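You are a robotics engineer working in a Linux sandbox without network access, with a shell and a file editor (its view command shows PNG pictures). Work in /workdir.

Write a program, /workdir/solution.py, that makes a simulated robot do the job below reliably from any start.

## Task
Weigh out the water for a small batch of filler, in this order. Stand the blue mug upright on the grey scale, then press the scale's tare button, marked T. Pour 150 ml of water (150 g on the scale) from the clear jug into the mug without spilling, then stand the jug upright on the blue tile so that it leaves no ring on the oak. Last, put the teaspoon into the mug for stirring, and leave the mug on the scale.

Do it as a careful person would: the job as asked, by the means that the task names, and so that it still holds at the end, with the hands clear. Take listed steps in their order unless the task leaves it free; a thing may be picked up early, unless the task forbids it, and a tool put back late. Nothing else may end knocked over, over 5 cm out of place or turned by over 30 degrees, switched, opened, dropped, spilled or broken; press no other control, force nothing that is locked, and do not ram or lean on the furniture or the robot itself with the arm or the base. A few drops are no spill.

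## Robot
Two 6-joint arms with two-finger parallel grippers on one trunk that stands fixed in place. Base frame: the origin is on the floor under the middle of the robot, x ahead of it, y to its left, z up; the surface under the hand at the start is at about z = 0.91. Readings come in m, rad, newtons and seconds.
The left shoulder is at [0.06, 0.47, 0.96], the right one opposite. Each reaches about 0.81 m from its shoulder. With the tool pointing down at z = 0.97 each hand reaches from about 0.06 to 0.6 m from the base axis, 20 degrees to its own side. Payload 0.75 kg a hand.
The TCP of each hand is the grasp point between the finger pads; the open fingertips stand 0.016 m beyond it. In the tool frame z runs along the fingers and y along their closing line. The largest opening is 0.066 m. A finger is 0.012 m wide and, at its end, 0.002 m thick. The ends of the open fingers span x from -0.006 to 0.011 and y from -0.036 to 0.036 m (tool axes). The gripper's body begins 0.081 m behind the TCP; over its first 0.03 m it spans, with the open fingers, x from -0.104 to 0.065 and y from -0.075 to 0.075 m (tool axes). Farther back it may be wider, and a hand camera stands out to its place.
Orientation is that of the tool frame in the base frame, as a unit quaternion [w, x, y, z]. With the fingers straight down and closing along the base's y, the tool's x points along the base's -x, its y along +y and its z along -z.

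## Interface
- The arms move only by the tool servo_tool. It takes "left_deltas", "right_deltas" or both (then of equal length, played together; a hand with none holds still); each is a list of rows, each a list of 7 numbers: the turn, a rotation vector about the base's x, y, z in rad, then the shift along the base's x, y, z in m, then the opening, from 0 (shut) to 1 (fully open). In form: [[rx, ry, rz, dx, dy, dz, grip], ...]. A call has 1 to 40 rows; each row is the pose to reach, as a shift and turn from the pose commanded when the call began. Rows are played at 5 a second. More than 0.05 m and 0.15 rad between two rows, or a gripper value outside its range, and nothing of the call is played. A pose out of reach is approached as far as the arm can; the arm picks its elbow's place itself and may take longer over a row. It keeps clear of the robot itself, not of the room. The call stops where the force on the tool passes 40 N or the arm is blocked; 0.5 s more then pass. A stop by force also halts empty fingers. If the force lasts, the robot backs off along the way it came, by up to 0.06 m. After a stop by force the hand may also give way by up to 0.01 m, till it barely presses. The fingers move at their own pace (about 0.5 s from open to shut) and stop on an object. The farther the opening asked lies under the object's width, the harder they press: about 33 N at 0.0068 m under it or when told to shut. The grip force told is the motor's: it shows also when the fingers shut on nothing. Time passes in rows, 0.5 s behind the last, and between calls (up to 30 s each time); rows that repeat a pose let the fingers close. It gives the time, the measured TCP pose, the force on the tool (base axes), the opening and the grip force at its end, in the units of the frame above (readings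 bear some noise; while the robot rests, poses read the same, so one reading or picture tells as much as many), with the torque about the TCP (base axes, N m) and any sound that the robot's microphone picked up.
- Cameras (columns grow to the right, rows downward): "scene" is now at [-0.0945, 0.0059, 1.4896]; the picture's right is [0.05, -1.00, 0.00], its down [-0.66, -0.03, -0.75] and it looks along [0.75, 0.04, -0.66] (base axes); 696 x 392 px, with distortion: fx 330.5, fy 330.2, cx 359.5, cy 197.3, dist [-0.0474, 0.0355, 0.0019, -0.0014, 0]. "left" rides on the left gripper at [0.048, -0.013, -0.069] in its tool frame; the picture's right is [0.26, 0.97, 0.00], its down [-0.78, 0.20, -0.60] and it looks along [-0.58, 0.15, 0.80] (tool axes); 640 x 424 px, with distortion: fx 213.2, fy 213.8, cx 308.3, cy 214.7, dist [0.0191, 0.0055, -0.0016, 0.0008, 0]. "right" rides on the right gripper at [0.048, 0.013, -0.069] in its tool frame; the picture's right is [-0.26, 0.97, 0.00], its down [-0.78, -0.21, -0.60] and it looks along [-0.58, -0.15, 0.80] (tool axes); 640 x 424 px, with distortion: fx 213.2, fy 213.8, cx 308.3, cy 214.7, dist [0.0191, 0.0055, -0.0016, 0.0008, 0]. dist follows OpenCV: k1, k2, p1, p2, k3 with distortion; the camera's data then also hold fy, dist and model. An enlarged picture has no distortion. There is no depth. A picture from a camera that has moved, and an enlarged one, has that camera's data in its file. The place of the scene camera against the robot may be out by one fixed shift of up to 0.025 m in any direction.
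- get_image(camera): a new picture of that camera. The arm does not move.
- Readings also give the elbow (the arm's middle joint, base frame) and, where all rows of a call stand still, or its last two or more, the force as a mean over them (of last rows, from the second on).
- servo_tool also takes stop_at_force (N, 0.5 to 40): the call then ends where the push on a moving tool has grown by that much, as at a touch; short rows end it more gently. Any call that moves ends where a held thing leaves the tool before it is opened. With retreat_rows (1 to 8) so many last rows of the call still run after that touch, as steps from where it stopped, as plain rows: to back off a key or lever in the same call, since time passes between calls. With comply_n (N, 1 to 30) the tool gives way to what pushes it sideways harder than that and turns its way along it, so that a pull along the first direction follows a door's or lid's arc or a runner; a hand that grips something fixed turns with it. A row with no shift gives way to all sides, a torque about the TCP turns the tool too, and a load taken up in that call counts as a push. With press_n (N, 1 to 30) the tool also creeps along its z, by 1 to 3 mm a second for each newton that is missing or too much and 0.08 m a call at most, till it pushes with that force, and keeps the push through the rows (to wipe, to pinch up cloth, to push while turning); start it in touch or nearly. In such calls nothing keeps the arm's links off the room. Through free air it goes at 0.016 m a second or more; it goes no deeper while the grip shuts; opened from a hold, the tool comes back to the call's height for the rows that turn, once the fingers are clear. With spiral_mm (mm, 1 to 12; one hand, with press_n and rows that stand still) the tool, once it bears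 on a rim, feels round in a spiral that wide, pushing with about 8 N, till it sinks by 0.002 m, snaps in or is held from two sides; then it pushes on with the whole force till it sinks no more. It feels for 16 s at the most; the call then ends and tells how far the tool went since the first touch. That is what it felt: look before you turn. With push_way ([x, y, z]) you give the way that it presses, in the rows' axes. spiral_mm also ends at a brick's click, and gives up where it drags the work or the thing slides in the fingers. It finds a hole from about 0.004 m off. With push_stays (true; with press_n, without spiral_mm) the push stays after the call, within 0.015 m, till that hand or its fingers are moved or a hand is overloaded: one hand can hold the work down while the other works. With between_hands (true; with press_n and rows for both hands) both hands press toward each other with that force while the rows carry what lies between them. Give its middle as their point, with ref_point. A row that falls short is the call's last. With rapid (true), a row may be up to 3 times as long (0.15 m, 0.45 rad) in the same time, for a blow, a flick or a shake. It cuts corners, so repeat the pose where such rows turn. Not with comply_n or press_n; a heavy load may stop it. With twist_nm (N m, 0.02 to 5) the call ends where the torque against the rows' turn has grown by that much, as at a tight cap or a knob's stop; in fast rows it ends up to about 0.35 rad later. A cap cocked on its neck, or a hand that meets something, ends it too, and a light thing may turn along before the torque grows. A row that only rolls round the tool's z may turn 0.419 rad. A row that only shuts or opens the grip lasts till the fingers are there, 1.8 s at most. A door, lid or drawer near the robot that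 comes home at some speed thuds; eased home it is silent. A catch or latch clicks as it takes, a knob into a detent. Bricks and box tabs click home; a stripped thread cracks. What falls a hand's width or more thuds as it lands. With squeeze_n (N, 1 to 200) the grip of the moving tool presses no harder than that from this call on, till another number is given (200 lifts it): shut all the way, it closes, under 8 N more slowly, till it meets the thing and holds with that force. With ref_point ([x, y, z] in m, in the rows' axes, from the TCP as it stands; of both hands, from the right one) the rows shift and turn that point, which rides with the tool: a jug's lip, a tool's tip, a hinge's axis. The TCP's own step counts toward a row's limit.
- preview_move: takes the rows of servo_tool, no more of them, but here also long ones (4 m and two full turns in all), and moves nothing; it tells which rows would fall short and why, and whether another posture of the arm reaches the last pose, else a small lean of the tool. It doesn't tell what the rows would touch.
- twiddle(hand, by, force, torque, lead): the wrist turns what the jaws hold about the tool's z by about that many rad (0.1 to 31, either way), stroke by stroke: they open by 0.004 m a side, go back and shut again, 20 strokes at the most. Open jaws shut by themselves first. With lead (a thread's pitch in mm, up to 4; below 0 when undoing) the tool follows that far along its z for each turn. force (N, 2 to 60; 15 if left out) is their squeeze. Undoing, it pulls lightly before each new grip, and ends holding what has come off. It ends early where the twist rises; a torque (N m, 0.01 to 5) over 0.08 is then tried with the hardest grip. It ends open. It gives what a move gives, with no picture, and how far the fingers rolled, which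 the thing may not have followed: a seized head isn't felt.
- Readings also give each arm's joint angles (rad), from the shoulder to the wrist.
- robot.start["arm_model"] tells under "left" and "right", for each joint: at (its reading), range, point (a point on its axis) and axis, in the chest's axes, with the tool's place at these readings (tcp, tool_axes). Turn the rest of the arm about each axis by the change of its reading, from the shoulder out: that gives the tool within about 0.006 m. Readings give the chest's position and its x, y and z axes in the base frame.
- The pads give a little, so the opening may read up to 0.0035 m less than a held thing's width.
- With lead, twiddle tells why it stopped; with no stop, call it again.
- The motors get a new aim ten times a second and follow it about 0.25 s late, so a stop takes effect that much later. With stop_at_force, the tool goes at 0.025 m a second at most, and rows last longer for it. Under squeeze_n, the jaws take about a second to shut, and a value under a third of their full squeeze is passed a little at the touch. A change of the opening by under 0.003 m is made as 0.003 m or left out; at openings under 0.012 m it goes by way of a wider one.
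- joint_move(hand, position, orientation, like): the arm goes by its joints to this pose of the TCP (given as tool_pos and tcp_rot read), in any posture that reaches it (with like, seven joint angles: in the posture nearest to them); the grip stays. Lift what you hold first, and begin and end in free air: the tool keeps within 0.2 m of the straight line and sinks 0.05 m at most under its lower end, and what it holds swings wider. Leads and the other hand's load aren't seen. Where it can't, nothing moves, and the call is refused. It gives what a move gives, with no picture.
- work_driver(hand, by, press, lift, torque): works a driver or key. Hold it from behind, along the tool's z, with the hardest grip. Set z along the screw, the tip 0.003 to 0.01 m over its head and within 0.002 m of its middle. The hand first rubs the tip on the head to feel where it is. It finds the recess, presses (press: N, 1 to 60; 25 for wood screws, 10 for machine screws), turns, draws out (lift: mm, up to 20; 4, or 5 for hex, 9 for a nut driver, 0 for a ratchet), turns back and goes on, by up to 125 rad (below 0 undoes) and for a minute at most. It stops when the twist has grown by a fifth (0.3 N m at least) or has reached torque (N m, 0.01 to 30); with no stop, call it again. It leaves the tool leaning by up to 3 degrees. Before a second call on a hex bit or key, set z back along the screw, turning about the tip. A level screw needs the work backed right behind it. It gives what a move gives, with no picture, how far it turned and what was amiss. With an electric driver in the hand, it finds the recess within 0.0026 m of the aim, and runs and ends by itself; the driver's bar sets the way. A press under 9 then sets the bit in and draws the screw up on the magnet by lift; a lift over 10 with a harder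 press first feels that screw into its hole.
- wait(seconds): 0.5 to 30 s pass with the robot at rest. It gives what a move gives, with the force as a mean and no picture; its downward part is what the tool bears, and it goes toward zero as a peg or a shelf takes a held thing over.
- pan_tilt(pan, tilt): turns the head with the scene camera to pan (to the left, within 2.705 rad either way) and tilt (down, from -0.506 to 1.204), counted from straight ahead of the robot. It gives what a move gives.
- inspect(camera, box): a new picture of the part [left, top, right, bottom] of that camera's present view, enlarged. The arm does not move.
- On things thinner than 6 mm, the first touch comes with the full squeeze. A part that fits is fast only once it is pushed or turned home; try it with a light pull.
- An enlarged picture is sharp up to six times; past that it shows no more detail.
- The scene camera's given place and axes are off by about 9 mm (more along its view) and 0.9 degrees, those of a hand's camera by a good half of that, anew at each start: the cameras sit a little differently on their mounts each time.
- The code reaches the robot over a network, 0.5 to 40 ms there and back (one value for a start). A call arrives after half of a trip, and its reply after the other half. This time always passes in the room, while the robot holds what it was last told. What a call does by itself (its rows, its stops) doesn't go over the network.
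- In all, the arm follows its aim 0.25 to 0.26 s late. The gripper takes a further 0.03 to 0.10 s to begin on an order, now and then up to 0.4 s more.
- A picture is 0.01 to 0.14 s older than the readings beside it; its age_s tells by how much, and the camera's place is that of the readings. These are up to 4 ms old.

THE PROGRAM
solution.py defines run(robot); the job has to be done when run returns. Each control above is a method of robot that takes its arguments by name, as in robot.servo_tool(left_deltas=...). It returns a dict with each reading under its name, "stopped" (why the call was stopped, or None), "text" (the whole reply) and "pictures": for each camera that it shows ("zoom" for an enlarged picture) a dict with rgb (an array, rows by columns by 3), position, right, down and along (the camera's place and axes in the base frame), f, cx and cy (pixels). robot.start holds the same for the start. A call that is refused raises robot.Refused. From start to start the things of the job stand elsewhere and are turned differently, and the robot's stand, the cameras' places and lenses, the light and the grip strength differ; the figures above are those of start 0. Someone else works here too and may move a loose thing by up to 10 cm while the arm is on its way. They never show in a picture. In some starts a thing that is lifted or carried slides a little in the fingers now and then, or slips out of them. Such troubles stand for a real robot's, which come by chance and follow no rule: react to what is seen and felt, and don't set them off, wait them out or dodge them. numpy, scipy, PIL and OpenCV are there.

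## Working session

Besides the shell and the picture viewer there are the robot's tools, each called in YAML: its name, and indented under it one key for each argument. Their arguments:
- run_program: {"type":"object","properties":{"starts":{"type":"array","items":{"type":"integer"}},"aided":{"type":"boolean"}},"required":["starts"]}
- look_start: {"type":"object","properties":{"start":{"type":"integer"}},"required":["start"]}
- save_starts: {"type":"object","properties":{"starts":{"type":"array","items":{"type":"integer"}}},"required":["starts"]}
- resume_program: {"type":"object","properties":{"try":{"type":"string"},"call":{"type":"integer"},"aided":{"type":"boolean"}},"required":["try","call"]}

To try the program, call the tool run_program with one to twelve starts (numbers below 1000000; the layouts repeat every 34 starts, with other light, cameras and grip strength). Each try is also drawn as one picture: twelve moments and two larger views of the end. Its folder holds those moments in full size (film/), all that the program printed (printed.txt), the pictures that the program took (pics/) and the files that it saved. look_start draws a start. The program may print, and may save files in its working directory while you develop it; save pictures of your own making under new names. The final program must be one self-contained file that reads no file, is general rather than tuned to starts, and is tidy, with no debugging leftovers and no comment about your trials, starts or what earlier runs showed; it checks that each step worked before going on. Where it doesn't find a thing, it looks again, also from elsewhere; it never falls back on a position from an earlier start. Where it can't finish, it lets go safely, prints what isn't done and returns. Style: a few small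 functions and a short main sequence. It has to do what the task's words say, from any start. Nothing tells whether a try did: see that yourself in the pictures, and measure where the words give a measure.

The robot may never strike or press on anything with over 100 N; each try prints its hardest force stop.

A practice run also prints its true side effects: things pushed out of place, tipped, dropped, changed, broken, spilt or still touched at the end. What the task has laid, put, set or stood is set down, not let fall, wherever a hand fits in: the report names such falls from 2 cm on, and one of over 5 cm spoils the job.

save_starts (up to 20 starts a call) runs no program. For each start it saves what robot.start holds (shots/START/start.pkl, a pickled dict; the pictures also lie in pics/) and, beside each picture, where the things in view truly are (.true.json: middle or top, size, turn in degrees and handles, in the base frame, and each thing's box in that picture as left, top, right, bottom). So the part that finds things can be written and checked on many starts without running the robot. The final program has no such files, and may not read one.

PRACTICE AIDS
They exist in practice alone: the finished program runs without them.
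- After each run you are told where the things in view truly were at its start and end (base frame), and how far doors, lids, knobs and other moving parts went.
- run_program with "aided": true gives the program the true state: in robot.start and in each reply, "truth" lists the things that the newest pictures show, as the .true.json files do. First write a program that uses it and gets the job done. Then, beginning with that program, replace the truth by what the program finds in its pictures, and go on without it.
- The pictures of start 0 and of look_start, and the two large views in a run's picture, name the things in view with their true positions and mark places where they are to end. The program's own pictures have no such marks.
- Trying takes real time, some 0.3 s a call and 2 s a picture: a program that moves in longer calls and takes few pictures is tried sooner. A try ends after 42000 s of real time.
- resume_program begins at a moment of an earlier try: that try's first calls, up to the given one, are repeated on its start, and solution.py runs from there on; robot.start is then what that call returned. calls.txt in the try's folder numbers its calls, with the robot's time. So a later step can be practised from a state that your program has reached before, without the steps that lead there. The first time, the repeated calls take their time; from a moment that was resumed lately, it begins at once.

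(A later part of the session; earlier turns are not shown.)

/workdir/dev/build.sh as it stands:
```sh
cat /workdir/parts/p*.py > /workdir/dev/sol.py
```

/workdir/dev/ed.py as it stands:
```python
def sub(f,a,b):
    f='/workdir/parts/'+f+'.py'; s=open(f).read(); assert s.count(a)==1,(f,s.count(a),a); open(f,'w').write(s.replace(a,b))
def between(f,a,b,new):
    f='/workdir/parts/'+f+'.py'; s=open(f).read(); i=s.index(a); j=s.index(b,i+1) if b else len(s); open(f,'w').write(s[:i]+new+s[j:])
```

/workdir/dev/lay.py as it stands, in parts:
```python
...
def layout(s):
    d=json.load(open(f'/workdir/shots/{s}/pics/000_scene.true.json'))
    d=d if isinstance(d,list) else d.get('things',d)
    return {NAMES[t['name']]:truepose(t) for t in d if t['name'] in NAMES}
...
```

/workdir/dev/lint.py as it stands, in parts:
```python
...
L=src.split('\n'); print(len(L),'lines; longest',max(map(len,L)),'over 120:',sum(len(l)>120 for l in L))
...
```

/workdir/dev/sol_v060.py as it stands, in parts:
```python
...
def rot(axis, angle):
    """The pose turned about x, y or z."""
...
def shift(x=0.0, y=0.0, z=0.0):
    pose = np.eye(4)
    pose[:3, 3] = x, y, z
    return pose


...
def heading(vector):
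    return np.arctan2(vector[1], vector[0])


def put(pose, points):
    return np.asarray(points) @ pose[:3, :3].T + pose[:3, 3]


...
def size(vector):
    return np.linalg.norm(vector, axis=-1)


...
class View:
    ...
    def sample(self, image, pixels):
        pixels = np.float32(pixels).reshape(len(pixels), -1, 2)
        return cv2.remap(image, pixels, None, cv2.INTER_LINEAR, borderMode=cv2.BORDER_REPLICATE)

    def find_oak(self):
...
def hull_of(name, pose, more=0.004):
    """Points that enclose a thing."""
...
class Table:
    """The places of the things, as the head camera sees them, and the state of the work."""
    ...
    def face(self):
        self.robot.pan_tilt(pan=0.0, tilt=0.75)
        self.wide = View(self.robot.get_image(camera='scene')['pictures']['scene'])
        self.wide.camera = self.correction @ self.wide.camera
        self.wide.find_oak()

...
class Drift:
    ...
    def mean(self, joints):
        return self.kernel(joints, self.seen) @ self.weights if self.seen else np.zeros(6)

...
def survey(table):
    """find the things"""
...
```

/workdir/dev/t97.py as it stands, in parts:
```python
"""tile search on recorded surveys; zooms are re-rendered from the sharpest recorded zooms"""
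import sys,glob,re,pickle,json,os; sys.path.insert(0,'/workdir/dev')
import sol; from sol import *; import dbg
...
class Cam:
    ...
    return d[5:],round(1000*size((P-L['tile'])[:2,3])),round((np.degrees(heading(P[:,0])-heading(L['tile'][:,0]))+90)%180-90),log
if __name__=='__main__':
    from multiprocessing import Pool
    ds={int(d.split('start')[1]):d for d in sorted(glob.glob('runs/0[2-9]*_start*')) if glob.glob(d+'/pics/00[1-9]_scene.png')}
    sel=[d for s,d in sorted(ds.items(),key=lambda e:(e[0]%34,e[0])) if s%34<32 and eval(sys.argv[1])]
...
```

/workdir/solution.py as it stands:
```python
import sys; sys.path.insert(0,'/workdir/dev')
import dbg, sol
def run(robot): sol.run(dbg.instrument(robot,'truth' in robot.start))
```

run_program:
  starts: [24,26,23,22,2,6,15,19,20,29,1,21]
  aided: true

```text
start 24: the program ran to its end; ended at 72 s after 151 calls; force stops 0; side effects: none; picture: runs/063_start24/film.png
truly, at the start (base frame, m): mug middle [0.516, -0.167, 0.957], turned -28.0 degrees; batch scale middle [0.582, 0.194, 0.919], turned -88.0 degrees; batch scale tare button middle [0.498, 0.136, 0.929], slid to -0.0 (shut 0.0, open 0.002); gauging jug middle [0.48, 0.365, 0.97], turned 100.0 degrees; navy wall tile middle [0.615, 0.49, 0.914], turned 70.0 degrees; teaspoon middle [0.341, 0.168, 0.917], turned 5.0 degrees
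truly, at the end (base frame, m): mug middle [0.516, -0.167, 0.957], turned -28.0 degrees; batch scale middle [0.582, 0.194, 0.919], turned -88.0 degrees; batch scale tare button middle [0.498, 0.136, 0.929], slid to -0.0 (shut 0.0, open 0.002); gauging jug middle [0.48, 0.365, 0.97], turned 100.0 degrees; navy wall tile middle [0.615, 0.49, 0.914], turned 70.0 degrees; teaspoon middle [0.341, 0.168, 0.917], turned 5.0 degrees
truly, parts that move: batch scale tare button slides from 0 (shut) to 2 (open) mm: -0 at the start, -0 to -0 on the way, -0 at the end
Trying to find the things: OpenCV(4.12.0) /io/opencv/modules/imgproc/src/imgwarp.cpp:1713: error: (-215:Assertion failed) dst.cols < SHRT_MAX && dst.rows < SHRT_MAX && src.cols < SHRT_MAX && src.rows < SHRT_MAX in function 'remap'
.
Trying to find the things: OpenCV(4.12.0) /io/opencv/modules/imgproc/src/imgwarp.cpp:1713: error: (-215:Assertion failed) dst.cols < SHRT_MAX && dst.rows < SHRT_MAX && src.cols < SHRT_MAX && src.rows < SHRT_MAX in function 'remap'
.
Trying to find the things: OpenCV(4.12.0) /io/opencv/modules/imgproc/src/imgwarp.cpp:1713: error: (-215:Assertion failed) dst.cols < SHRT_MAX && dst.rows < SHRT_MAX && src.cols < SHRT_MAX && src.rows < SHRT_MAX in function 'remap'
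.
Trying to find the things: OpenCV(4.12.0) /io/opencv/modules/imgproc/src/imgwarp.cpp:1713: error: (-215:Assertion failed) dst.cols < SHRT_MAX && dst.rows < SHRT_MAX && src.cols < SHRT_MAX && src.rows < SHRT_MAX in function 'remap'
.
Trying to find the things: OpenCV(4.12.0) /io/opencv/modules/imgproc/src/imgwarp.cpp:1713: error: (-215:Assertion failed) dst.cols < SHRT_MAX && dst.rows < SHRT_MAX && src.cols < SHRT_MAX && src.rows < SHRT_MAX in function 'remap'
.
Trying to find the things: OpenCV(4.12.0) /io/opencv/modules/imgproc/src/imgwarp.cpp:1713: error: (-215:Assertion failed) dst.cols < SHRT_MAX && dst.rows < SHRT_MAX && src.cols < SHRT_MAX && src.rows < SHRT_MAX in function 'remap'
.
Trying to find the things: OpenCV(4.12.0) /io/opencv/modules/imgproc/src/imgwarp.cpp:1713: error: (-215:Assertion failed) dst.cols < SHRT_MAX && dst.rows < SHRT_MAX && src.cols < SHRT_MAX && src.rows < SHRT_MAX in function 'remap'
.
Trying to find the things: OpenCV(4.12.0) /io/opencv/modules/imgproc/src/imgwarp.cpp:1713: error: (-215:Assertion failed) dst.cols < SHRT_MAX && dst.rows < SHRT_MAX && src.cols < SHRT_MAX && src.rows < SHRT_MAX in function 'remap'
.
Not done: find the things; stand the mug on the scale; tare the scale; pour the water; stand the jug on the tile; put the teaspoon into the mug

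start 26: the program ran to its end; ended at 67 s after 152 calls; force stops 0; side effects: none; picture: runs/063_start26/film.png
truly, at the start (base frame, m): mug middle [0.611, -0.236, 0.957], turned 75.0 degrees; batch scale middle [0.6, 0.063, 0.919], turned -178.0 degrees; gauging jug middle [0.45, 0.258, 0.97], turned 140.0 degrees; navy wall tile middle [0.739, 0.265, 0.914], turned -164.0 degrees; teaspoon middle [0.443, 0.004, 0.917], turned 84.0 degrees
truly, at the end (base frame, m): mug middle [0.611, -0.236, 0.957], turned 75.0 degrees; batch scale middle [0.6, 0.063, 0.919], turned -178.0 degrees; batch scale tare button middle [0.542, 0.147, 0.929], slid to -0.0 (shut 0.0, open 0.002); gauging jug middle [0.45, 0.258, 0.97], turned 140.0 degrees; navy wall tile middle [0.739, 0.265, 0.914], turned -164.0 degrees; teaspoon middle [0.443, 0.004, 0.917], turned 84.0 degrees
truly, parts that move: batch scale tare button slides from 0 (shut) to 2 (open) mm: -0 at the start, -0 to -0 on the way, -0 at the end
Trying to find the things: OpenCV(4.12.0) /io/opencv/modules/imgproc/src/imgwarp.cpp:1713: error: (-215:Assertion failed) dst.cols < SHRT_MAX && dst.rows < SHRT_MAX && src.cols < SHRT_MAX && src.rows < SHRT_MAX in function 'remap'
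.
Trying to find the things: OpenCV(4.12.0) /io/opencv/modules/imgproc/src/imgwarp.cpp:1713: error: (-215:Assertion failed) dst.cols < SHRT_MAX && dst.rows < SHRT_MAX && src.cols < SHRT_MAX && src.rows < SHRT_MAX in function 'remap'
.
Trying to find the things: OpenCV(4.12.0) /io/opencv/modules/imgproc/src/imgwarp.cpp:1713: error: (-215:Assertion failed) dst.cols < SHRT_MAX && dst.rows < SHRT_MAX && src.cols < SHRT_MAX && src.rows < SHRT_MAX in function 'remap'
.
Trying to find the things: OpenCV(4.12.0) /io/opencv/modules/imgproc/src/imgwarp.cpp:1713: error: (-215:Assertion failed) dst.cols < SHRT_MAX && dst.rows < SHRT_MAX && src.cols < SHRT_MAX && src.rows < SHRT_MAX in function 'remap'
.
Trying to find the things: OpenCV(4.12.0) /io/opencv/modules/imgproc/src/imgwarp.cpp:1713: error: (-215:Assertion failed) dst.cols < SHRT_MAX && dst.rows < SHRT_MAX && src.cols < SHRT_MAX && src.rows < SHRT_MAX in function 'remap'
.
Trying to find the things: OpenCV(4.12.0) /io/opencv/modules/imgproc/src/imgwarp.cpp:1713: error: (-215:Assertion failed) dst.cols < SHRT_MAX && dst.rows < SHRT_MAX && src.cols < SHRT_MAX && src.rows < SHRT_MAX in function 'remap'
.
Trying to find the things: OpenCV(4.12.0) /io/opencv/modules/imgproc/src/imgwarp.cpp:1713: error: (-215:Assertion failed) dst.cols < SHRT_MAX && dst.rows < SHRT_MAX && src.cols < SHRT_MAX && src.rows < SHRT_MAX in function 'remap'
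.
Trying to find the things: OpenCV(4.12.0) /io/opencv/modules/imgproc/src/imgwarp.cpp:1713: error: (-215:Assertion failed) dst.cols < SHRT_MAX && dst.rows < SHRT_MAX && src.cols < SHRT_MAX && src.rows < SHRT_MAX in function 'remap'
.
Not done: find the things; stand the mug on the scale; tare the scale; pour the water; stand the jug on the tile; put the teaspoon into the mug

start 23: the program ran to its end; ended at 71 s after 152 calls; force stops 0; side effects: none; picture: runs/063_start23/film.png
truly, at the start (base frame, m): mug middle [0.596, -0.382, 0.957], turned -95.0 degrees; batch scale middle [0.619, -0.05, 0.919], turned -90.0 degrees; batch scale tare button middle [0.533, -0.105, 0.929], slid to -0.0 (shut 0.0, open 0.002); gauging jug middle [0.578, 0.179, 0.97], turned 86.0 degrees; navy wall tile middle [0.722, 0.228, 0.914], turned 7.0 degrees; teaspoon middle [0.357, -0.077, 0.917], turned -147.0 degrees
truly, at the end (base frame, m): mug middle [0.596, -0.382, 0.957], turned -95.0 degrees; batch scale middle [0.619, -0.05, 0.919], turned -90.0 degrees; batch scale tare button middle [0.533, -0.105, 0.929], slid to -0.0 (shut 0.0, open 0.002); gauging jug middle [0.578, 0.179, 0.97], turned 86.0 degrees; navy wall tile middle [0.722, 0.228, 0.914], turned 7.0 degrees; teaspoon middle [0.357, -0.077, 0.917], turned -147.0 degrees
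truly, parts that move: batch scale tare button slides from 0 (shut) to 2 (open) mm: -0 at the start, -0 to -0 on the way, -0 at the end
Trying to find the things: OpenCV(4.12.0) /io/opencv/modules/imgproc/src/imgwarp.cpp:1713: error: (-215:Assertion failed) dst.cols < SHRT_MAX && dst.rows < SHRT_MAX && src.cols < SHRT_MAX && src.rows < SHRT_MAX in function 'remap'
.
Trying to find the things: OpenCV(4.12.0) /io/opencv/modules/imgproc/src/imgwarp.cpp:1713: error: (-215:Assertion failed) dst.cols < SHRT_MAX && dst.rows < SHRT_MAX && src.cols < SHRT_MAX && src.rows < SHRT_MAX in function 'remap'
.
Trying to find the things: OpenCV(4.12.0) /io/opencv/modules/imgproc/src/imgwarp.cpp:1713: error: (-215:Assertion failed) dst.cols < SHRT_MAX && dst.rows < SHRT_MAX && src.cols < SHRT_MAX && src.rows < SHRT_MAX in function 'remap'
.
Trying to find the things: OpenCV(4.12.0) /io/opencv/modules/imgproc/src/imgwarp.cpp:1713: error: (-215:Assertion failed) dst.cols < SHRT_MAX && dst.rows < SHRT_MAX && src.cols < SHRT_MAX && src.rows < SHRT_MAX in function 'remap'
.
Trying to find the things: OpenCV(4.12.0) /io/opencv/modules/imgproc/src/imgwarp.cpp:1713: error: (-215:Assertion failed) dst.cols < SHRT_MAX && dst.rows < SHRT_MAX && src.cols < SHRT_MAX && src.rows < SHRT_MAX in function 'remap'
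.
Trying to find the things: OpenCV(4.12.0) /io/opencv/modules/imgproc/src/imgwarp.cpp:1713: error: (-215:Assertion failed) dst.cols < SHRT_MAX && dst.rows < SHRT_MAX && src.cols < SHRT_MAX && src.rows < SHRT_MAX in function 'remap'
.
Trying to find the things: OpenCV(4.12.0) /io/opencv/modules/imgproc/src/imgwarp.cpp:1713: error: (-215:Assertion failed) dst.cols < SHRT_MAX && dst.rows < SHRT_MAX && src.cols < SHRT_MAX && src.rows < SHRT_MAX in function 'remap'
.
Trying to find the things: OpenCV(4.12.0) /io/opencv/modules/imgproc/src/imgwarp.cpp:1713: error: (-215:Assertion failed) dst.cols < SHRT_MAX && dst.rows < SHRT_MAX && src.cols < SHRT_MAX && src.rows < SHRT_MAX in function 'remap'
.
Not done: find the things; stand the mug on the scale; tare the scale; pour the water; stand the jug on the tile; put the teaspoon into the mug

start 22: the program ran to its end; ended at 74 s after 152 calls; force stops 0; side effects: none; picture: runs/063_start22/film.png
truly, at the start (base frame, m): mug middle [0.599, -0.356, 0.957], turned -53.0 degrees; batch scale middle [0.527, -0.042, 0.919], turned -159.0 degrees; batch scale tare button middle [0.445, 0.019, 0.929], slid to -0.0 (shut 0.0, open 0.002); gauging jug middle [0.434, 0.191, 0.97], turned 141.0 degrees; navy wall tile middle [0.608, 0.258, 0.914], turned -73.0 degrees; teaspoon middle [0.344, -0.053, 0.917], turned 82.0 degrees
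truly, at the end (base frame, m): mug middle [0.599, -0.356, 0.957], turned -53.0 degrees; batch scale middle [0.527, -0.042, 0.919], turned -159.0 degrees; batch scale tare button middle [0.445, 0.019, 0.929], slid to -0.0 (shut 0.0, open 0.002); gauging jug middle [0.434, 0.191, 0.97], turned 141.0 degrees; navy wall tile middle [0.608, 0.258, 0.914], turned -73.0 degrees; teaspoon middle [0.344, -0.053, 0.917], turned 82.0 degrees
truly, parts that move: batch scale tare button slides from 0 (shut) to 2 (open) mm: -0 at the start, -0 to -0 on the way, -0 at the end
Trying to find the things: OpenCV(4.12.0) /io/opencv/modules/imgproc/src/imgwarp.cpp:1713: error: (-215:Assertion failed) dst.cols < SHRT_MAX && dst.rows < SHRT_MAX && src.cols < SHRT_MAX && src.rows < SHRT_MAX in function 'remap'
.
Trying to find the things: OpenCV(4.12.0) /io/opencv/modules/imgproc/src/imgwarp.cpp:1713: error: (-215:Assertion failed) dst.cols < SHRT_MAX && dst.rows < SHRT_MAX && src.cols < SHRT_MAX && src.rows < SHRT_MAX in function 'remap'
.
Trying to find the things: OpenCV(4.12.0) /io/opencv/modules/imgproc/src/imgwarp.cpp:1713: error: (-215:Assertion failed) dst.cols < SHRT_MAX && dst.rows < SHRT_MAX && src.cols < SHRT_MAX && src.rows < SHRT_MAX in function 'remap'
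.
Trying to find the things: OpenCV(4.12.0) /io/opencv/modules/imgproc/src/imgwarp.cpp:1713: error: (-215:Assertion failed) dst.cols < SHRT_MAX && dst.rows < SHRT_MAX && src.cols < SHRT_MAX && src.rows < SHRT_MAX in function 'remap'
.
Trying to find the things: OpenCV(4.12.0) /io/opencv/modules/imgproc/src/imgwarp.cpp:1713: error: (-215:Assertion failed) dst.cols < SHRT_MAX && dst.rows < SHRT_MAX && src.cols < SHRT_MAX && src.rows < SHRT_MAX in function 'remap'
.
Trying to find the things: OpenCV(4.12.0) /io/opencv/modules/imgproc/src/imgwarp.cpp:1713: error: (-215:Assertion failed) dst.cols < SHRT_MAX && dst.rows < SHRT_MAX && src.cols < SHRT_MAX && src.rows < SHRT_MAX in function 'remap'
.
Trying to find the things: OpenCV(4.12.0) /io/opencv/modules/imgproc/src/imgwarp.cpp:1713: error: (-215:Assertion failed) dst.cols < SHRT_MAX && dst.rows < SHRT_MAX && src.cols < SHRT_MAX && src.rows < SHRT_MAX in function 'remap'
.
Trying to find the things: OpenCV(4.12.0) /io/opencv/modules/imgproc/src/imgwarp.cpp:1713: error: (-215:Assertion failed) dst.cols < SHRT_MAX && dst.rows < SHRT_MAX && src.cols < SHRT_MAX && src.rows < SHRT_MAX in function 'remap'
.
Not done: find the things; stand the mug on the scale; tare the scale; pour the water; stand the jug on the tile; put the teaspoon into the mug

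start 2: the program ran to its end; ended at 74 s after 153 calls; force stops 0; side effects: none; picture: runs/063_start2/film.png
truly, at the start (base frame, m): mug middle [0.417, -0.119, 0.957], turned 1.0 degrees; batch scale middle [0.541, 0.096, 0.919], turned -172.0 degrees; batch scale tare button middle [0.474, 0.173, 0.929], slid to -0.0 (shut 0.0, open 0.002); gauging jug middle [0.413, 0.383, 0.97], turned 120.0 degrees; navy wall tile middle [0.629, 0.314, 0.914], turned -140.0 degrees; teaspoon middle [0.284, 0.074, 0.917], turned -68.0 degrees
truly, at the end (base frame, m): mug middle [0.417, -0.119, 0.957], turned 1.0 degrees; batch scale middle [0.541, 0.096, 0.919], turned -172.0 degrees; batch scale tare button middle [0.474, 0.173, 0.929], slid to -0.0 (shut 0.0, open 0.002); gauging jug middle [0.413, 0.383, 0.97], turned 120.0 degrees; navy wall tile middle [0.629, 0.314, 0.914], turned -140.0 degrees; teaspoon middle [0.284, 0.074, 0.917], turned -68.0 degrees
truly, parts that move: batch scale tare button slides from 0 (shut) to 2 (open) mm: -0 at the start, -0 to -0 on the way, -0 at the end
Trying to find the things: OpenCV(4.12.0) /io/opencv/modules/imgproc/src/imgwarp.cpp:1713: error: (-215:Assertion failed) dst.cols < SHRT_MAX && dst.rows < SHRT_MAX && src.cols < SHRT_MAX && src.rows < SHRT_MAX in function 'remap'
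.
Trying to find the things: OpenCV(4.12.0) /io/opencv/modules/imgproc/src/imgwarp.cpp:1713: error: (-215:Assertion failed) dst.cols < SHRT_MAX && dst.rows < SHRT_MAX && src.cols < SHRT_MAX && src.rows < SHRT_MAX in function 'remap'
.
Trying to find the things: OpenCV(4.12.0) /io/opencv/modules/imgproc/src/imgwarp.cpp:1713: error: (-215:Assertion failed) dst.cols < SHRT_MAX && dst.rows < SHRT_MAX && src.cols < SHRT_MAX && src.rows < SHRT_MAX in function 'remap'
.
Trying to find the things: OpenCV(4.12.0) /io/opencv/modules/imgproc/src/imgwarp.cpp:1713: error: (-215:Assertion failed) dst.cols < SHRT_MAX && dst.rows < SHRT_MAX && src.cols < SHRT_MAX && src.rows < SHRT_MAX in function 'remap'
.
Trying to find the things: OpenCV(4.12.0) /io/opencv/modules/imgproc/src/imgwarp.cpp:1713: error: (-215:Assertion failed) dst.cols < SHRT_MAX && dst.rows < SHRT_MAX && src.cols < SHRT_MAX && src.rows < SHRT_MAX in function 'remap'
.
Trying to find the things: OpenCV(4.12.0) /io/opencv/modules/imgproc/src/imgwarp.cpp:1713: error: (-215:Assertion failed) dst.cols < SHRT_MAX && dst.rows < SHRT_MAX && src.cols < SHRT_MAX && src.rows < SHRT_MAX in function 'remap'
.
Trying to find the things: OpenCV(4.12.0) /io/opencv/modules/imgproc/src/imgwarp.cpp:1713: error: (-215:Assertion failed) dst.cols < SHRT_MAX && dst.rows < SHRT_MAX && src.cols < SHRT_MAX && src.rows < SHRT_MAX in function 'remap'
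.
Trying to find the things: OpenCV(4.12.0) /io/opencv/modules/imgproc/src/imgwarp.cpp:1713: error: (-215:Assertion failed) dst.cols < SHRT_MAX && dst.rows < SHRT_MAX && src.cols < SHRT_MAX && src.rows < SHRT_MAX in function 'remap'
.
Not done: find the things; stand the mug on the scale; tare the scale; pour the water; stand the jug on the tile; put the teaspoon into the mug

start 6: the program ran to its end; ended at 74 s after 153 calls; force stops 0; side effects: none; picture: runs/063_start6/film.png
truly, at the start (base frame, m): mug middle [0.309, -0.169, 0.957], turned 173.0 degrees; batch scale middle [0.455, 0.1, 0.919], turned -90.0 degrees; batch scale tare button middle [0.369, 0.045, 0.929], slid to -0.0 (shut 0.0, open 0.002); gauging jug middle [0.3, 0.328, 0.97], turned -46.0 degrees; navy wall tile middle [0.543, 0.265, 0.914], turned -170.0 degrees; teaspoon middle [0.3, 0.103, 0.917], turned 76.0 degrees
truly, at the end (base frame, m): mug middle [0.309, -0.169, 0.957], turned 173.0 degrees; batch scale middle [0.455, 0.1, 0.919], turned -90.0 degrees; batch scale tare button middle [0.369, 0.045, 0.929], slid to -0.0 (shut 0.0, open 0.002); gauging jug middle [0.3, 0.328, 0.97], turned -46.0 degrees; navy wall tile middle [0.543, 0.265, 0.914], turned -170.0 degrees; teaspoon middle [0.3, 0.103, 0.917], turned 76.0 degrees
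truly, parts that move: batch scale tare button slides from 0 (shut) to 2 (open) mm: -0 at the start, -0 to -0 on the way, -0 at the end
Trying to find the things: OpenCV(4.12.0) /io/opencv/modules/imgproc/src/imgwarp.cpp:1713: error: (-215:Assertion failed) dst.cols < SHRT_MAX && dst.rows < SHRT_MAX && src.cols < SHRT_MAX && src.rows < SHRT_MAX in function 'remap'
.
Trying to find the things: OpenCV(4.12.0) /io/opencv/modules/imgproc/src/imgwarp.cpp:1713: error: (-215:Assertion failed) dst.cols < SHRT_MAX && dst.rows < SHRT_MAX && src.cols < SHRT_MAX && src.rows < SHRT_MAX in function 'remap'
.
Trying to find the things: OpenCV(4.12.0) /io/opencv/modules/imgproc/src/imgwarp.cpp:1713: error: (-215:Assertion failed) dst.cols < SHRT_MAX && dst.rows < SHRT_MAX && src.cols < SHRT_MAX && src.rows < SHRT_MAX in function 'remap'
.
Trying to find the things: OpenCV(4.12.0) /io/opencv/modules/imgproc/src/imgwarp.cpp:1713: error: (-215:Assertion failed) dst.cols < SHRT_MAX && dst.rows < SHRT_MAX && src.cols < SHRT_MAX && src.rows < SHRT_MAX in function 'remap'
.
Trying to find the things: OpenCV(4.12.0) /io/opencv/modules/imgproc/src/imgwarp.cpp:1713: error: (-215:Assertion failed) dst.cols < SHRT_MAX && dst.rows < SHRT_MAX && src.cols < SHRT_MAX && src.rows < SHRT_MAX in function 'remap'
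.
Trying to find the things: OpenCV(4.12.0) /io/opencv/modules/imgproc/src/imgwarp.cpp:1713: error: (-215:Assertion failed) dst.cols < SHRT_MAX && dst.rows < SHRT_MAX && src.cols < SHRT_MAX && src.rows < SHRT_MAX in function 'remap'
.
Trying to find the things: OpenCV(4.12.0) /io/opencv/modules/imgproc/src/imgwarp.cpp:1713: error: (-215:Assertion failed) dst.cols < SHRT_MAX && dst.rows < SHRT_MAX && src.cols < SHRT_MAX && src.rows < SHRT_MAX in function 'remap'
.
Trying to find the things: OpenCV(4.12.0) /io/opencv/modules/imgproc/src/imgwarp.cpp:1713: error: (-215:Assertion failed) dst.cols < SHRT_MAX && dst.rows < SHRT_MAX && src.cols < SHRT_MAX && src.rows < SHRT_MAX in function 'remap'
.
Not done: find the things; stand the mug on the scale; tare the scale; pour the water; stand the jug on the tile; put the teaspoon into the mug

start 15: the program ran to its end; ended at 73 s after 151 calls; force stops 0; side effects: none; picture: runs/063_start15/film.png
truly, at the start (base frame, m): mug middle [0.462, -0.336, 0.957], turned 90.0 degrees; batch scale middle [0.438, -0.09, 0.919], turned 6.0 degrees; batch scale tare button middle [0.501, -0.17, 0.929], slid to -0.0 (shut 0.0, open 0.002); gauging jug middle [0.353, 0.131, 0.97], turned -51.0 degrees; navy wall tile middle [0.642, 0.173, 0.914], turned 151.0 degrees; teaspoon middle [0.289, -0.157, 0.917], turned 87.0 degrees
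truly, at the end (base frame, m): mug middle [0.462, -0.336, 0.957], turned 90.0 degrees; batch scale middle [0.438, -0.09, 0.919], turned 6.0 degrees; batch scale tare button middle [0.501, -0.17, 0.929], slid to -0.0 (shut 0.0, open 0.002); gauging jug middle [0.353, 0.131, 0.97], turned -51.0 degrees; navy wall tile middle [0.642, 0.173, 0.914], turned 151.0 degrees; teaspoon middle [0.289, -0.157, 0.917], turned 87.0 degrees
truly, parts that move: batch scale tare button slides from 0 (shut) to 2 (open) mm: -0 at the start, -0 to -0 on the way, -0 at the end
Trying to find the things: OpenCV(4.12.0) /io/opencv/modules/imgproc/src/imgwarp.cpp:1713: error: (-215:Assertion failed) dst.cols < SHRT_MAX && dst.rows < SHRT_MAX && src.cols < SHRT_MAX && src.rows < SHRT_MAX in function 'remap'
.
Trying to find the things: OpenCV(4.12.0) /io/opencv/modules/imgproc/src/imgwarp.cpp:1713: error: (-215:Assertion failed) dst.cols < SHRT_MAX && dst.rows < SHRT_MAX && src.cols < SHRT_MAX && src.rows < SHRT_MAX in function 'remap'
.
Trying to find the things: OpenCV(4.12.0) /io/opencv/modules/imgproc/src/imgwarp.cpp:1713: error: (-215:Assertion failed) dst.cols < SHRT_MAX && dst.rows < SHRT_MAX && src.cols < SHRT_MAX && src.rows < SHRT_MAX in function 'remap'
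.
Trying to find the things: OpenCV(4.12.0) /io/opencv/modules/imgproc/src/imgwarp.cpp:1713: error: (-215:Assertion failed) dst.cols < SHRT_MAX && dst.rows < SHRT_MAX && src.cols < SHRT_MAX && src.rows < SHRT_MAX in function 'remap'
.
Trying to find the things: OpenCV(4.12.0) /io/opencv/modules/imgproc/src/imgwarp.cpp:1713: error: (-215:Assertion failed) dst.cols < SHRT_MAX && dst.rows < SHRT_MAX && src.cols < SHRT_MAX && src.rows < SHRT_MAX in function 'remap'
.
Trying to find the things: OpenCV(4.12.0) /io/opencv/modules/imgproc/src/imgwarp.cpp:1713: error: (-215:Assertion failed) dst.cols < SHRT_MAX && dst.rows < SHRT_MAX && src.cols < SHRT_MAX && src.rows < SHRT_MAX in function 'remap'
.
Trying to find the things: OpenCV(4.12.0) /io/opencv/modules/imgproc/src/imgwarp.cpp:1713: error: (-215:Assertion failed) dst.cols < SHRT_MAX && dst.rows < SHRT_MAX && src.cols < SHRT_MAX && src.rows < SHRT_MAX in function 'remap'
.
Trying to find the things: OpenCV(4.12.0) /io/opencv/modules/imgproc/src/imgwarp.cpp:1713: error: (-215:Assertion failed) dst.cols < SHRT_MAX && dst.rows < SHRT_MAX && src.cols < SHRT_MAX && src.rows < SHRT_MAX in function 'remap'
.
Not done: find the things; stand the mug on the scale; tare the scale; pour the water; stand the jug on the tile; put the teaspoon into the mug

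start 19: the program ran to its end; ended at 68 s after 151 calls; force stops 0; side effects: none; picture: runs/063_start19/film.png
truly, at the start (base frame, m): mug middle [0.448, -0.417, 0.957], turned 116.0 degrees; batch scale middle [0.537, -0.168, 0.919], turned -104.0 degrees; batch scale tare button middle [0.44, -0.201, 0.929], slid to -0.0 (shut 0.0, open 0.002); gauging jug middle [0.377, 0.064, 0.97], turned -9.0 degrees; navy wall tile middle [0.644, 0.009, 0.914], turned -8.0 degrees; teaspoon middle [0.332, -0.351, 0.917], turned 100.0 degrees
truly, at the end (base frame, m): mug middle [0.448, -0.417, 0.957], turned 116.0 degrees; batch scale middle [0.537, -0.168, 0.919], turned -104.0 degrees; batch scale tare button middle [0.44, -0.201, 0.929], slid to -0.0 (shut 0.0, open 0.002); gauging jug middle [0.377, 0.064, 0.97], turned -9.0 degrees; navy wall tile middle [0.644, 0.009, 0.914], turned -8.0 degrees; teaspoon middle [0.332, -0.351, 0.917], turned 100.0 degrees
truly, parts that move: batch scale tare button slides from 0 (shut) to 2 (open) mm: -0 at the start, -0 to -0 on the way, -0 at the end
Trying to find the things: OpenCV(4.12.0) /io/opencv/modules/imgproc/src/imgwarp.cpp:1713: error: (-215:Assertion failed) dst.cols < SHRT_MAX && dst.rows < SHRT_MAX && src.cols < SHRT_MAX && src.rows < SHRT_MAX in function 'remap'
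.
Trying to find the things: OpenCV(4.12.0) /io/opencv/modules/imgproc/src/imgwarp.cpp:1713: error: (-215:Assertion failed) dst.cols < SHRT_MAX && dst.rows < SHRT_MAX && src.cols < SHRT_MAX && src.rows < SHRT_MAX in function 'remap'
.
Trying to find the things: OpenCV(4.12.0) /io/opencv/modules/imgproc/src/imgwarp.cpp:1713: error: (-215:Assertion failed) dst.cols < SHRT_MAX && dst.rows < SHRT_MAX && src.cols < SHRT_MAX && src.rows < SHRT_MAX in function 'remap'
.
Trying to find the things: OpenCV(4.12.0) /io/opencv/modules/imgproc/src/imgwarp.cpp:1713: error: (-215:Assertion failed) dst.cols < SHRT_MAX && dst.rows < SHRT_MAX && src.cols < SHRT_MAX && src.rows < SHRT_MAX in function 'remap'
.
Trying to find the things: OpenCV(4.12.0) /io/opencv/modules/imgproc/src/imgwarp.cpp:1713: error: (-215:Assertion failed) dst.cols < SHRT_MAX && dst.rows < SHRT_MAX && src.cols < SHRT_MAX && src.rows < SHRT_MAX in function 'remap'
.
Trying to find the things: OpenCV(4.12.0) /io/opencv/modules/imgproc/src/imgwarp.cpp:1713: error: (-215:Assertion failed) dst.cols < SHRT_MAX && dst.rows < SHRT_MAX && src.cols < SHRT_MAX && src.rows < SHRT_MAX in function 'remap'
.
Trying to find the things: OpenCV(4.12.0) /io/opencv/modules/imgproc/src/imgwarp.cpp:1713: error: (-215:Assertion failed) dst.cols < SHRT_MAX && dst.rows < SHRT_MAX && src.cols < SHRT_MAX && src.rows < SHRT_MAX in function 'remap'
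.
Trying to find the things: OpenCV(4.12.0) /io/opencv/modules/imgproc/src/imgwarp.cpp:1713: error: (-215:Assertion failed) dst.cols < SHRT_MAX && dst.rows < SHRT_MAX && src.cols < SHRT_MAX && src.rows < SHRT_MAX in function 'remap'
.
Not done: find the things; stand the mug on the scale; tare the scale; pour the water; stand the jug on the tile; put the teaspoon into the mug

start 20: the program ran to its end; ended at 75 s after 151 calls; force stops 0; side effects: none; picture: runs/063_start20/film.png
truly, at the start (base frame, m): mug middle [0.609, -0.025, 0.957], turned 97.0 degrees; batch scale middle [0.53, 0.238, 0.919], turned -90.0 degrees; batch scale tare button middle [0.444, 0.183, 0.929], slid to -0.0 (shut 0.0, open 0.002); gauging jug middle [0.412, 0.406, 0.97], turned -169.0 degrees; navy wall tile middle [0.687, 0.379, 0.914], turned -178.0 degrees; teaspoon middle [0.338, 0.127, 0.917], turned 74.0 degrees
truly, at the end (base frame, m): mug middle [0.609, -0.025, 0.957], turned 97.0 degrees; batch scale middle [0.53, 0.238, 0.919], turned -90.0 degrees; batch scale tare button middle [0.444, 0.183, 0.929], slid to -0.0 (shut 0.0, open 0.002); gauging jug middle [0.412, 0.406, 0.97], turned -169.0 degrees; navy wall tile middle [0.687, 0.379, 0.914], turned -178.0 degrees; teaspoon middle [0.338, 0.127, 0.917], turned 74.0 degrees
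truly, parts that move: batch scale tare button slides from 0 (shut) to 2 (open) mm: -0 at the start, -0 to -0 on the way, -0 at the end
Trying to find the things: OpenCV(4.12.0) /io/opencv/modules/imgproc/src/imgwarp.cpp:1713: error: (-215:Assertion failed) dst.cols < SHRT_MAX && dst.rows < SHRT_MAX && src.cols < SHRT_MAX && src.rows < SHRT_MAX in function 'remap'
.
Trying to find the things: OpenCV(4.12.0) /io/opencv/modules/imgproc/src/imgwarp.cpp:1713: error: (-215:Assertion failed) dst.cols < SHRT_MAX && dst.rows < SHRT_MAX && src.cols < SHRT_MAX && src.rows < SHRT_MAX in function 'remap'
.
Trying to find the things: OpenCV(4.12.0) /io/opencv/modules/imgproc/src/imgwarp.cpp:1713: error: (-215:Assertion failed) dst.cols < SHRT_MAX && dst.rows < SHRT_MAX && src.cols < SHRT_MAX && src.rows < SHRT_MAX in function 'remap'
.
Trying to find the things: OpenCV(4.12.0) /io/opencv/modules/imgproc/src/imgwarp.cpp:1713: error: (-215:Assertion failed) dst.cols < SHRT_MAX && dst.rows < SHRT_MAX && src.cols < SHRT_MAX && src.rows < SHRT_MAX in function 'remap'
.
Trying to find the things: OpenCV(4.12.0) /io/opencv/modules/imgproc/src/imgwarp.cpp:1713: error: (-215:Assertion failed) dst.cols < SHRT_MAX && dst.rows < SHRT_MAX && src.cols < SHRT_MAX && src.rows < SHRT_MAX in function 'remap'
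.
Trying to find the things: OpenCV(4.12.0) /io/opencv/modules/imgproc/src/imgwarp.cpp:1713: error: (-215:Assertion failed) dst.cols < SHRT_MAX && dst.rows < SHRT_MAX && src.cols < SHRT_MAX && src.rows < SHRT_MAX in function 'remap'
.
Trying to find the things: OpenCV(4.12.0) /io/opencv/modules/imgproc/src/imgwarp.cpp:1713: error: (-215:Assertion failed) dst.cols < SHRT_MAX && dst.rows < SHRT_MAX && src.cols < SHRT_MAX && src.rows < SHRT_MAX in function 'remap'
.
Trying to find the things: OpenCV(4.12.0) /io/opencv/modules/imgproc/src/imgwarp.cpp:1713: error: (-215:Assertion failed) dst.cols < SHRT_MAX && dst.rows < SHRT_MAX && src.cols < SHRT_MAX && src.rows < SHRT_MAX in function 'remap'
.
Not done: find the things; stand the mug on the scale; tare the scale; pour the water; stand the jug on the tile; put the teaspoon into the mug

start 29: the program ran to its end; ended at 76 s after 152 calls; force stops 0; side effects: none; picture: runs/063_start29/film.png
truly, at the start (base frame, m): mug middle [0.592, -0.052, 0.957], turned -17.0 degrees; batch scale middle [0.53, 0.115, 0.919], turned -90.0 degrees; batch scale tare button middle [0.444, 0.06, 0.929], slid to -0.0 (shut 0.0, open 0.002); gauging jug middle [0.447, 0.34, 0.97], turned 47.0 degrees; navy wall tile middle [0.717, 0.336, 0.914], turned 176.0 degrees; teaspoon middle [0.308, 0.153, 0.917], turned 22.0 degrees
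truly, at the end (base frame, m): mug middle [0.592, -0.052, 0.957], turned -17.0 degrees; batch scale middle [0.53, 0.115, 0.919], turned -90.0 degrees; batch scale tare button middle [0.444, 0.06, 0.929], slid to -0.0 (shut 0.0, open 0.002); gauging jug middle [0.447, 0.34, 0.97], turned 47.0 degrees; navy wall tile middle [0.717, 0.336, 0.914], turned 176.0 degrees; teaspoon middle [0.308, 0.153, 0.917], turned 22.0 degrees
truly, parts that move: batch scale tare button slides from 0 (shut) to 2 (open) mm: -0 at the start, -0 to -0 on the way, -0 at the end
Trying to find the things: OpenCV(4.12.0) /io/opencv/modules/imgproc/src/imgwarp.cpp:1713: error: (-215:Assertion failed) dst.cols < SHRT_MAX && dst.rows < SHRT_MAX && src.cols < SHRT_MAX && src.rows < SHRT_MAX in function 'remap'
.
Trying to find the things: OpenCV(4.12.0) /io/opencv/modules/imgproc/src/imgwarp.cpp:1713: error: (-215:Assertion failed) dst.cols < SHRT_MAX && dst.rows < SHRT_MAX && src.cols < SHRT_MAX && src.rows < SHRT_MAX in function 'remap'
.
Trying to find the things: OpenCV(4.12.0) /io/opencv/modules/imgproc/src/imgwarp.cpp:1713: error: (-215:Assertion failed) dst.cols < SHRT_MAX && dst.rows < SHRT_MAX && src.cols < SHRT_MAX && src.rows < SHRT_MAX in function 'remap'
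.
Trying to find the things: OpenCV(4.12.0) /io/opencv/modules/imgproc/src/imgwarp.cpp:1713: error: (-215:Assertion failed) dst.cols < SHRT_MAX && dst.rows < SHRT_MAX && src.cols < SHRT_MAX && src.rows < SHRT_MAX in function 'remap'
.
Trying to find the things: OpenCV(4.12.0) /io/opencv/modules/imgproc/src/imgwarp.cpp:1713: error: (-215:Assertion failed) dst.cols < SHRT_MAX && dst.rows < SHRT_MAX && src.cols < SHRT_MAX && src.rows < SHRT_MAX in function 'remap'
.
Trying to find the things: OpenCV(4.12.0) /io/opencv/modules/imgproc/src/imgwarp.cpp:1713: error: (-215:Assertion failed) dst.cols < SHRT_MAX && dst.rows < SHRT_MAX && src.cols < SHRT_MAX && src.rows < SHRT_MAX in function 'remap'
.
Trying to find the things: OpenCV(4.12.0) /io/opencv/modules/imgproc/src/imgwarp.cpp:1713: error: (-215:Assertion failed) dst.cols < SHRT_MAX && dst.rows < SHRT_MAX && src.cols < SHRT_MAX && src.rows < SHRT_MAX in function 'remap'
.
Trying to find the things: OpenCV(4.12.0) /io/opencv/modules/imgproc/src/imgwarp.cpp:1713: error: (-215:Assertion failed) dst.cols < SHRT_MAX && dst.rows < SHRT_MAX && src.cols < SHRT_MAX && src.rows < SHRT_MAX in function 'remap'
.
Not done: find the things; stand the mug on the scale; tare the scale; pour the water; stand the jug on the tile; put the teaspoon into the mug

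start 1: the program ran to its end; ended at 70 s after 144 calls; force stops 0; side effects: none; picture: runs/063_start1/film.png
truly, at the start (base frame, m): mug middle [0.743, -0.348, 0.957], turned -58.0 degrees; batch scale middle [0.65, -0.108, 0.919], turned -82.0 degrees; batch scale tare button middle [0.573, -0.175, 0.929], slid to -0.0 (shut 0.0, open 0.002); gauging jug middle [0.474, 0.128, 0.97], turned 154.0 degrees; navy wall tile middle [0.739, 0.156, 0.914], turned -83.0 degrees; teaspoon middle [0.442, -0.229, 0.917], turned -125.0 degrees
truly, at the end (base frame, m): mug middle [0.743, -0.348, 0.957], turned -58.0 degrees; batch scale middle [0.65, -0.108, 0.919], turned -82.0 degrees; batch scale tare button middle [0.573, -0.175, 0.929], slid to -0.0 (shut 0.0, open 0.002); gauging jug middle [0.474, 0.128, 0.97], turned 154.0 degrees; navy wall tile middle [0.739, 0.156, 0.914], turned -83.0 degrees; teaspoon middle [0.442, -0.229, 0.917], turned -125.0 degrees
truly, parts that move: batch scale tare button slides from 0 (shut) to 2 (open) mm: -0 at the start, -0 to -0 on the way, -0 at the end
Trying to find the things: OpenCV(4.12.0) /io/opencv/modules/imgproc/src/imgwarp.cpp:1713: error: (-215:Assertion failed) dst.cols < SHRT_MAX && dst.rows < SHRT_MAX && src.cols < SHRT_MAX && src.rows < SHRT_MAX in function 'remap'
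.
Trying to find the things: OpenCV(4.12.0) /io/opencv/modules/imgproc/src/imgwarp.cpp:1713: error: (-215:Assertion failed) dst.cols < SHRT_MAX && dst.rows < SHRT_MAX && src.cols < SHRT_MAX && src.rows < SHRT_MAX in function 'remap'
.
Trying to find the things: OpenCV(4.12.0) /io/opencv/modules/imgproc/src/imgwarp.cpp:1713: error: (-215:Assertion failed) dst.cols < SHRT_MAX && dst.rows < SHRT_MAX && src.cols < SHRT_MAX && src.rows < SHRT_MAX in function 'remap'
.
Trying to find the things: OpenCV(4.12.0) /io/opencv/modules/imgproc/src/imgwarp.cpp:1713: error: (-215:Assertion failed) dst.cols < SHRT_MAX && dst.rows < SHRT_MAX && src.cols < SHRT_MAX && src.rows < SHRT_MAX in function 'remap'
.
Trying to find the things: OpenCV(4.12.0) /io/opencv/modules/imgproc/src/imgwarp.cpp:1713: error: (-215:Assertion failed) dst.cols < SHRT_MAX && dst.rows < SHRT_MAX && src.cols < SHRT_MAX && src.rows < SHRT_MAX in function 'remap'
.
Trying to find the things: OpenCV(4.12.0) /io/opencv/modules/imgproc/src/imgwarp.cpp:1713: error: (-215:Assertion failed) dst.cols < SHRT_MAX && dst.rows < SHRT_MAX && src.cols < SHRT_MAX && src.rows < SHRT_MAX in function 'remap'
.
Trying to find the things: OpenCV(4.12.0) /io/opencv/modules/imgproc/src/imgwarp.cpp:1713: error: (-215:Assertion failed) dst.cols < SHRT_MAX && dst.rows < SHRT_MAX && src.cols < SHRT_MAX && src.rows < SHRT_MAX in function 'remap'
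.
Trying to find the things: OpenCV(4.12.0) /io/opencv/modules/imgproc/src/imgwarp.cpp:1713: error: (-215:Assertion failed) dst.cols < SHRT_MAX && dst.rows < SHRT_MAX && src.cols < SHRT_MAX && src.rows < SHRT_MAX in function 'remap'
.
Not done: find the things; stand the mug on the scale; tare the scale; pour the water; stand the jug on the tile; put the teaspoon into the mug

start 21: the program ran to its end; ended at 74 s after 152 calls; force stops 0; side effects: none; picture: runs/063_start21/film.png
truly, at the start (base frame, m): mug middle [0.681, -0.199, 0.957], turned -19.0 degrees; batch scale middle [0.533, 0.094, 0.919], turned 136.0 degrees; batch scale tare button middle [0.552, 0.194, 0.929], slid to -0.0 (shut 0.0, open 0.002); gauging jug middle [0.507, 0.351, 0.97], turned -7.0 degrees; navy wall tile middle [0.679, 0.329, 0.914], turned 80.0 degrees; teaspoon middle [0.341, 0.142, 0.917], turned 107.0 degrees
truly, at the end (base frame, m): mug middle [0.681, -0.199, 0.957], turned -19.0 degrees; batch scale middle [0.533, 0.094, 0.919], turned 136.0 degrees; batch scale tare button middle [0.552, 0.194, 0.929], slid to -0.0 (shut 0.0, open 0.002); gauging jug middle [0.507, 0.351, 0.97], turned -7.0 degrees; navy wall tile middle [0.679, 0.329, 0.914], turned 80.0 degrees; teaspoon middle [0.341, 0.142, 0.917], turned 107.0 degrees
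truly, parts that move: batch scale tare button slides from 0 (shut) to 2 (open) mm: -0 at the start, -0 to -0 on the way, -0 at the end
Trying to find the things: OpenCV(4.12.0) /io/opencv/modules/imgproc/src/imgwarp.cpp:1713: error: (-215:Assertion failed) dst.cols < SHRT_MAX && dst.rows < SHRT_MAX && src.cols < SHRT_MAX && src.rows < SHRT_MAX in function 'remap'
.
Trying to find the things: OpenCV(4.12.0) /io/opencv/modules/imgproc/src/imgwarp.cpp:1713: error: (-215:Assertion failed) dst.cols < SHRT_MAX && dst.rows < SHRT_MAX && src.cols < SHRT_MAX && src.rows < SHRT_MAX in function 'remap'
.
Trying to find the things: OpenCV(4.12.0) /io/opencv/modules/imgproc/src/imgwarp.cpp:1713: error: (-215:Assertion failed) dst.cols < SHRT_MAX && dst.rows < SHRT_MAX && src.cols < SHRT_MAX && src.rows < SHRT_MAX in function 'remap'
.
Trying to find the things: OpenCV(4.12.0) /io/opencv/modules/imgproc/src/imgwarp.cpp:1713: error: (-215:Assertion failed) dst.cols < SHRT_MAX && dst.rows < SHRT_MAX && src.cols < SHRT_MAX && src.rows < SHRT_MAX in function 'remap'
.
Trying to find the things: OpenCV(4.12.0) /io/opencv/modules/imgproc/src/imgwarp.cpp:1713: error: (-215:Assertion failed) dst.cols < SHRT_MAX && dst.rows < SHRT_MAX && src.cols < SHRT_MAX && src.rows < SHRT_MAX in function 'remap'
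.
Trying to find the things: OpenCV(4.12.0) /io/opencv/modules/imgproc/src/imgwarp.cpp:1713: error: (-215:Assertion failed) dst.cols < SHRT_MAX && dst.rows < SHRT_MAX && src.cols < SHRT_MAX && src.rows < SHRT_MAX in function 'remap'
.
Trying to find the things: OpenCV(4.12.0) /io/opencv/modules/imgproc/src/imgwarp.cpp:1713: error: (-215:Assertion failed) dst.cols < SHRT_MAX && dst.rows < SHRT_MAX && src.cols < SHRT_MAX && src.rows < SHRT_MAX in function 'remap'
.
Trying to find the things: OpenCV(4.12.0) /io/opencv/modules/imgproc/src/imgwarp.cpp:1713: error: (-215:Assertion failed) dst.cols < SHRT_MAX && dst.rows < SHRT_MAX && src.cols < SHRT_MAX && src.rows < SHRT_MAX in function 'remap'
.
Not done: find the things; stand the mug on the scale; tare the scale; pour the water; stand the jug on the tile; put the teaspoon into the mug
```

```bash
cd /workdir; cp dev/sol_v060.py solution.py; python - <<'E'
import sys; sys.path.insert(0,'dev')
from ed import *
sub('p2',"        return cv2.remap(image, pixels, None, cv2.INTER_LINEAR, borderMode=cv2.BORDER_REPLICATE)\n",
"""        return np.vstack([cv2.remap(image, part, None, cv2.INTER_LINEAR, borderMode=cv2.BORDER_REPLICATE)
                          for part in np.array_split(pixels, len(pixels) // 30000 + 1)])
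""")
E
sh dev/build.sh; python dev/lint.py; cat > dev/t98.py <<'E'
"""whole head-camera survey on recorded pictures"""
import sys; sys.path.insert(0,'/workdir/dev')
from t97 import *
def two(d):
    s=int(d.split('start')[1]); L=layout(s%34); t=Table(Cam(d)); t.face()
    if abs(t.wide.camera[1,2])>0.04: return
    survey(t); T=t.things
    A=np.array([T[n][:2,3] for n in('scale','mug','jug')]); B=np.array([L[n][:2,3] for n in('scale','mug','jug')])
    a,b=A-A.mean(0),B-B.mean(0); th=np.arctan2((a[:,0]*b[:,1]-a[:,1]*b[:,0]).sum(),(a*b).sum()); M=shift(*B.mean(0))@rot('z',th)@shift(*-A.mean(0))
    err={n:(round(1000*size((M@T[n]-L[n])[:2,3])),round((np.degrees(heading((M@T[n])[:,0])-heading(L[n][:,0]))+(h:=90 if n=='tile' else 180))%(2*h)-h)) if n in T else None for n in L}
    near=min(hull_of(n,T[n],0)[:,0].min() for n in L if n in T)
    return d[5:],{n:e for n,e in err.items() if e is None or e[0]>7 or abs(e[1])>12},'cup' in T,'edge %.0f near %.0f'%(1000*t.edge,1000*near),put(M,[t.edge,0,0])[0]
if __name__=='__main__':
    from multiprocessing import Pool
    ds={int(d.split('start')[1]):d for d in sorted(glob.glob('runs/0[2-9]*_start*')) if glob.glob(d+'/pics/00[1-9]_scene.png') and not d.startswith('runs/063')}
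    sel=[d for s,d in sorted(ds.items(),key=lambda e:(e[0]%34,e[0])) if eval(sys.argv[1])]
    R=[r for r in Pool(2).map(two,sel,1) if r]; E={}
    for r in R:
        E.setdefault(int(r[0].split('start')[1])%34,[]).append(round(1000*r[4]))
        if r[1] or not r[2]: print(*r[:4])
    print(len(R),E)
E
time OMP_NUM_THREADS=1 python dev/t98.py "s<34 or 102<=s<122"
```

```text
unused ['_', '__init__']
undefined []
zoom unused locals {'name'}
1812 lines; longest 120 over 120: 0
027_start9 {'mug': (1, -28)} True edge 248 near 255
054_start111 {'mug': (2, 22)} True edge 233 near 237
053_start13 {'spoon': None} True edge 243 near 449
054_start115 {'spoon': None} True edge 243 near 449
028_start16 {'mug': (3, 51)} True edge 238 near 319
055_start118 {'mug': (2, 52)} True edge 253 near 335
054_start19 {'scale': (0, -179), 'jug': (0, 48), 'tile': (15, 1), 'spoon': (1134, -113)} False edge 233 near 303
055_start121 {'scale': (14, 179), 'jug': (8, 45), 'spoon': (987, -112)} True edge 268 near 288
060_start21 {'mug': (5, 35)} True edge 253 near 320
060_start22 {'mug': (2, 56)} True edge 238 near 313
060_start29 {'mug': (2, -19)} True edge 233 near 221
060_start31 {'mug': (3, 39), 'spoon': None} True edge 298 near 431
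52 {0: [245, 244], 1: [241, 243], 2: [245, 241], 3: [287, 288], 4: [238, 243], 5: [286, 293], 6: [248, 248], 7: [241, 243], 8: [337, 339], 9: [242, 245], 10: [243, 242], 11: [290, 289], 12: [288, 291], 13: [243, 241], 14: [243, 245], 15: [244, 241], 16: [243, 246], 17: [245, 244], 18: [334, 334], 19: [243, 241], 20: [243], 21: [237], 22: [239], 23: [290], 24: [290], 25: [245], 26: [383], 27: [288], 28: [245], 29: [248], 30: [244], 31: [289]}
real	2m57.880s
user	5m32.493s
sys	0m12.540s
```

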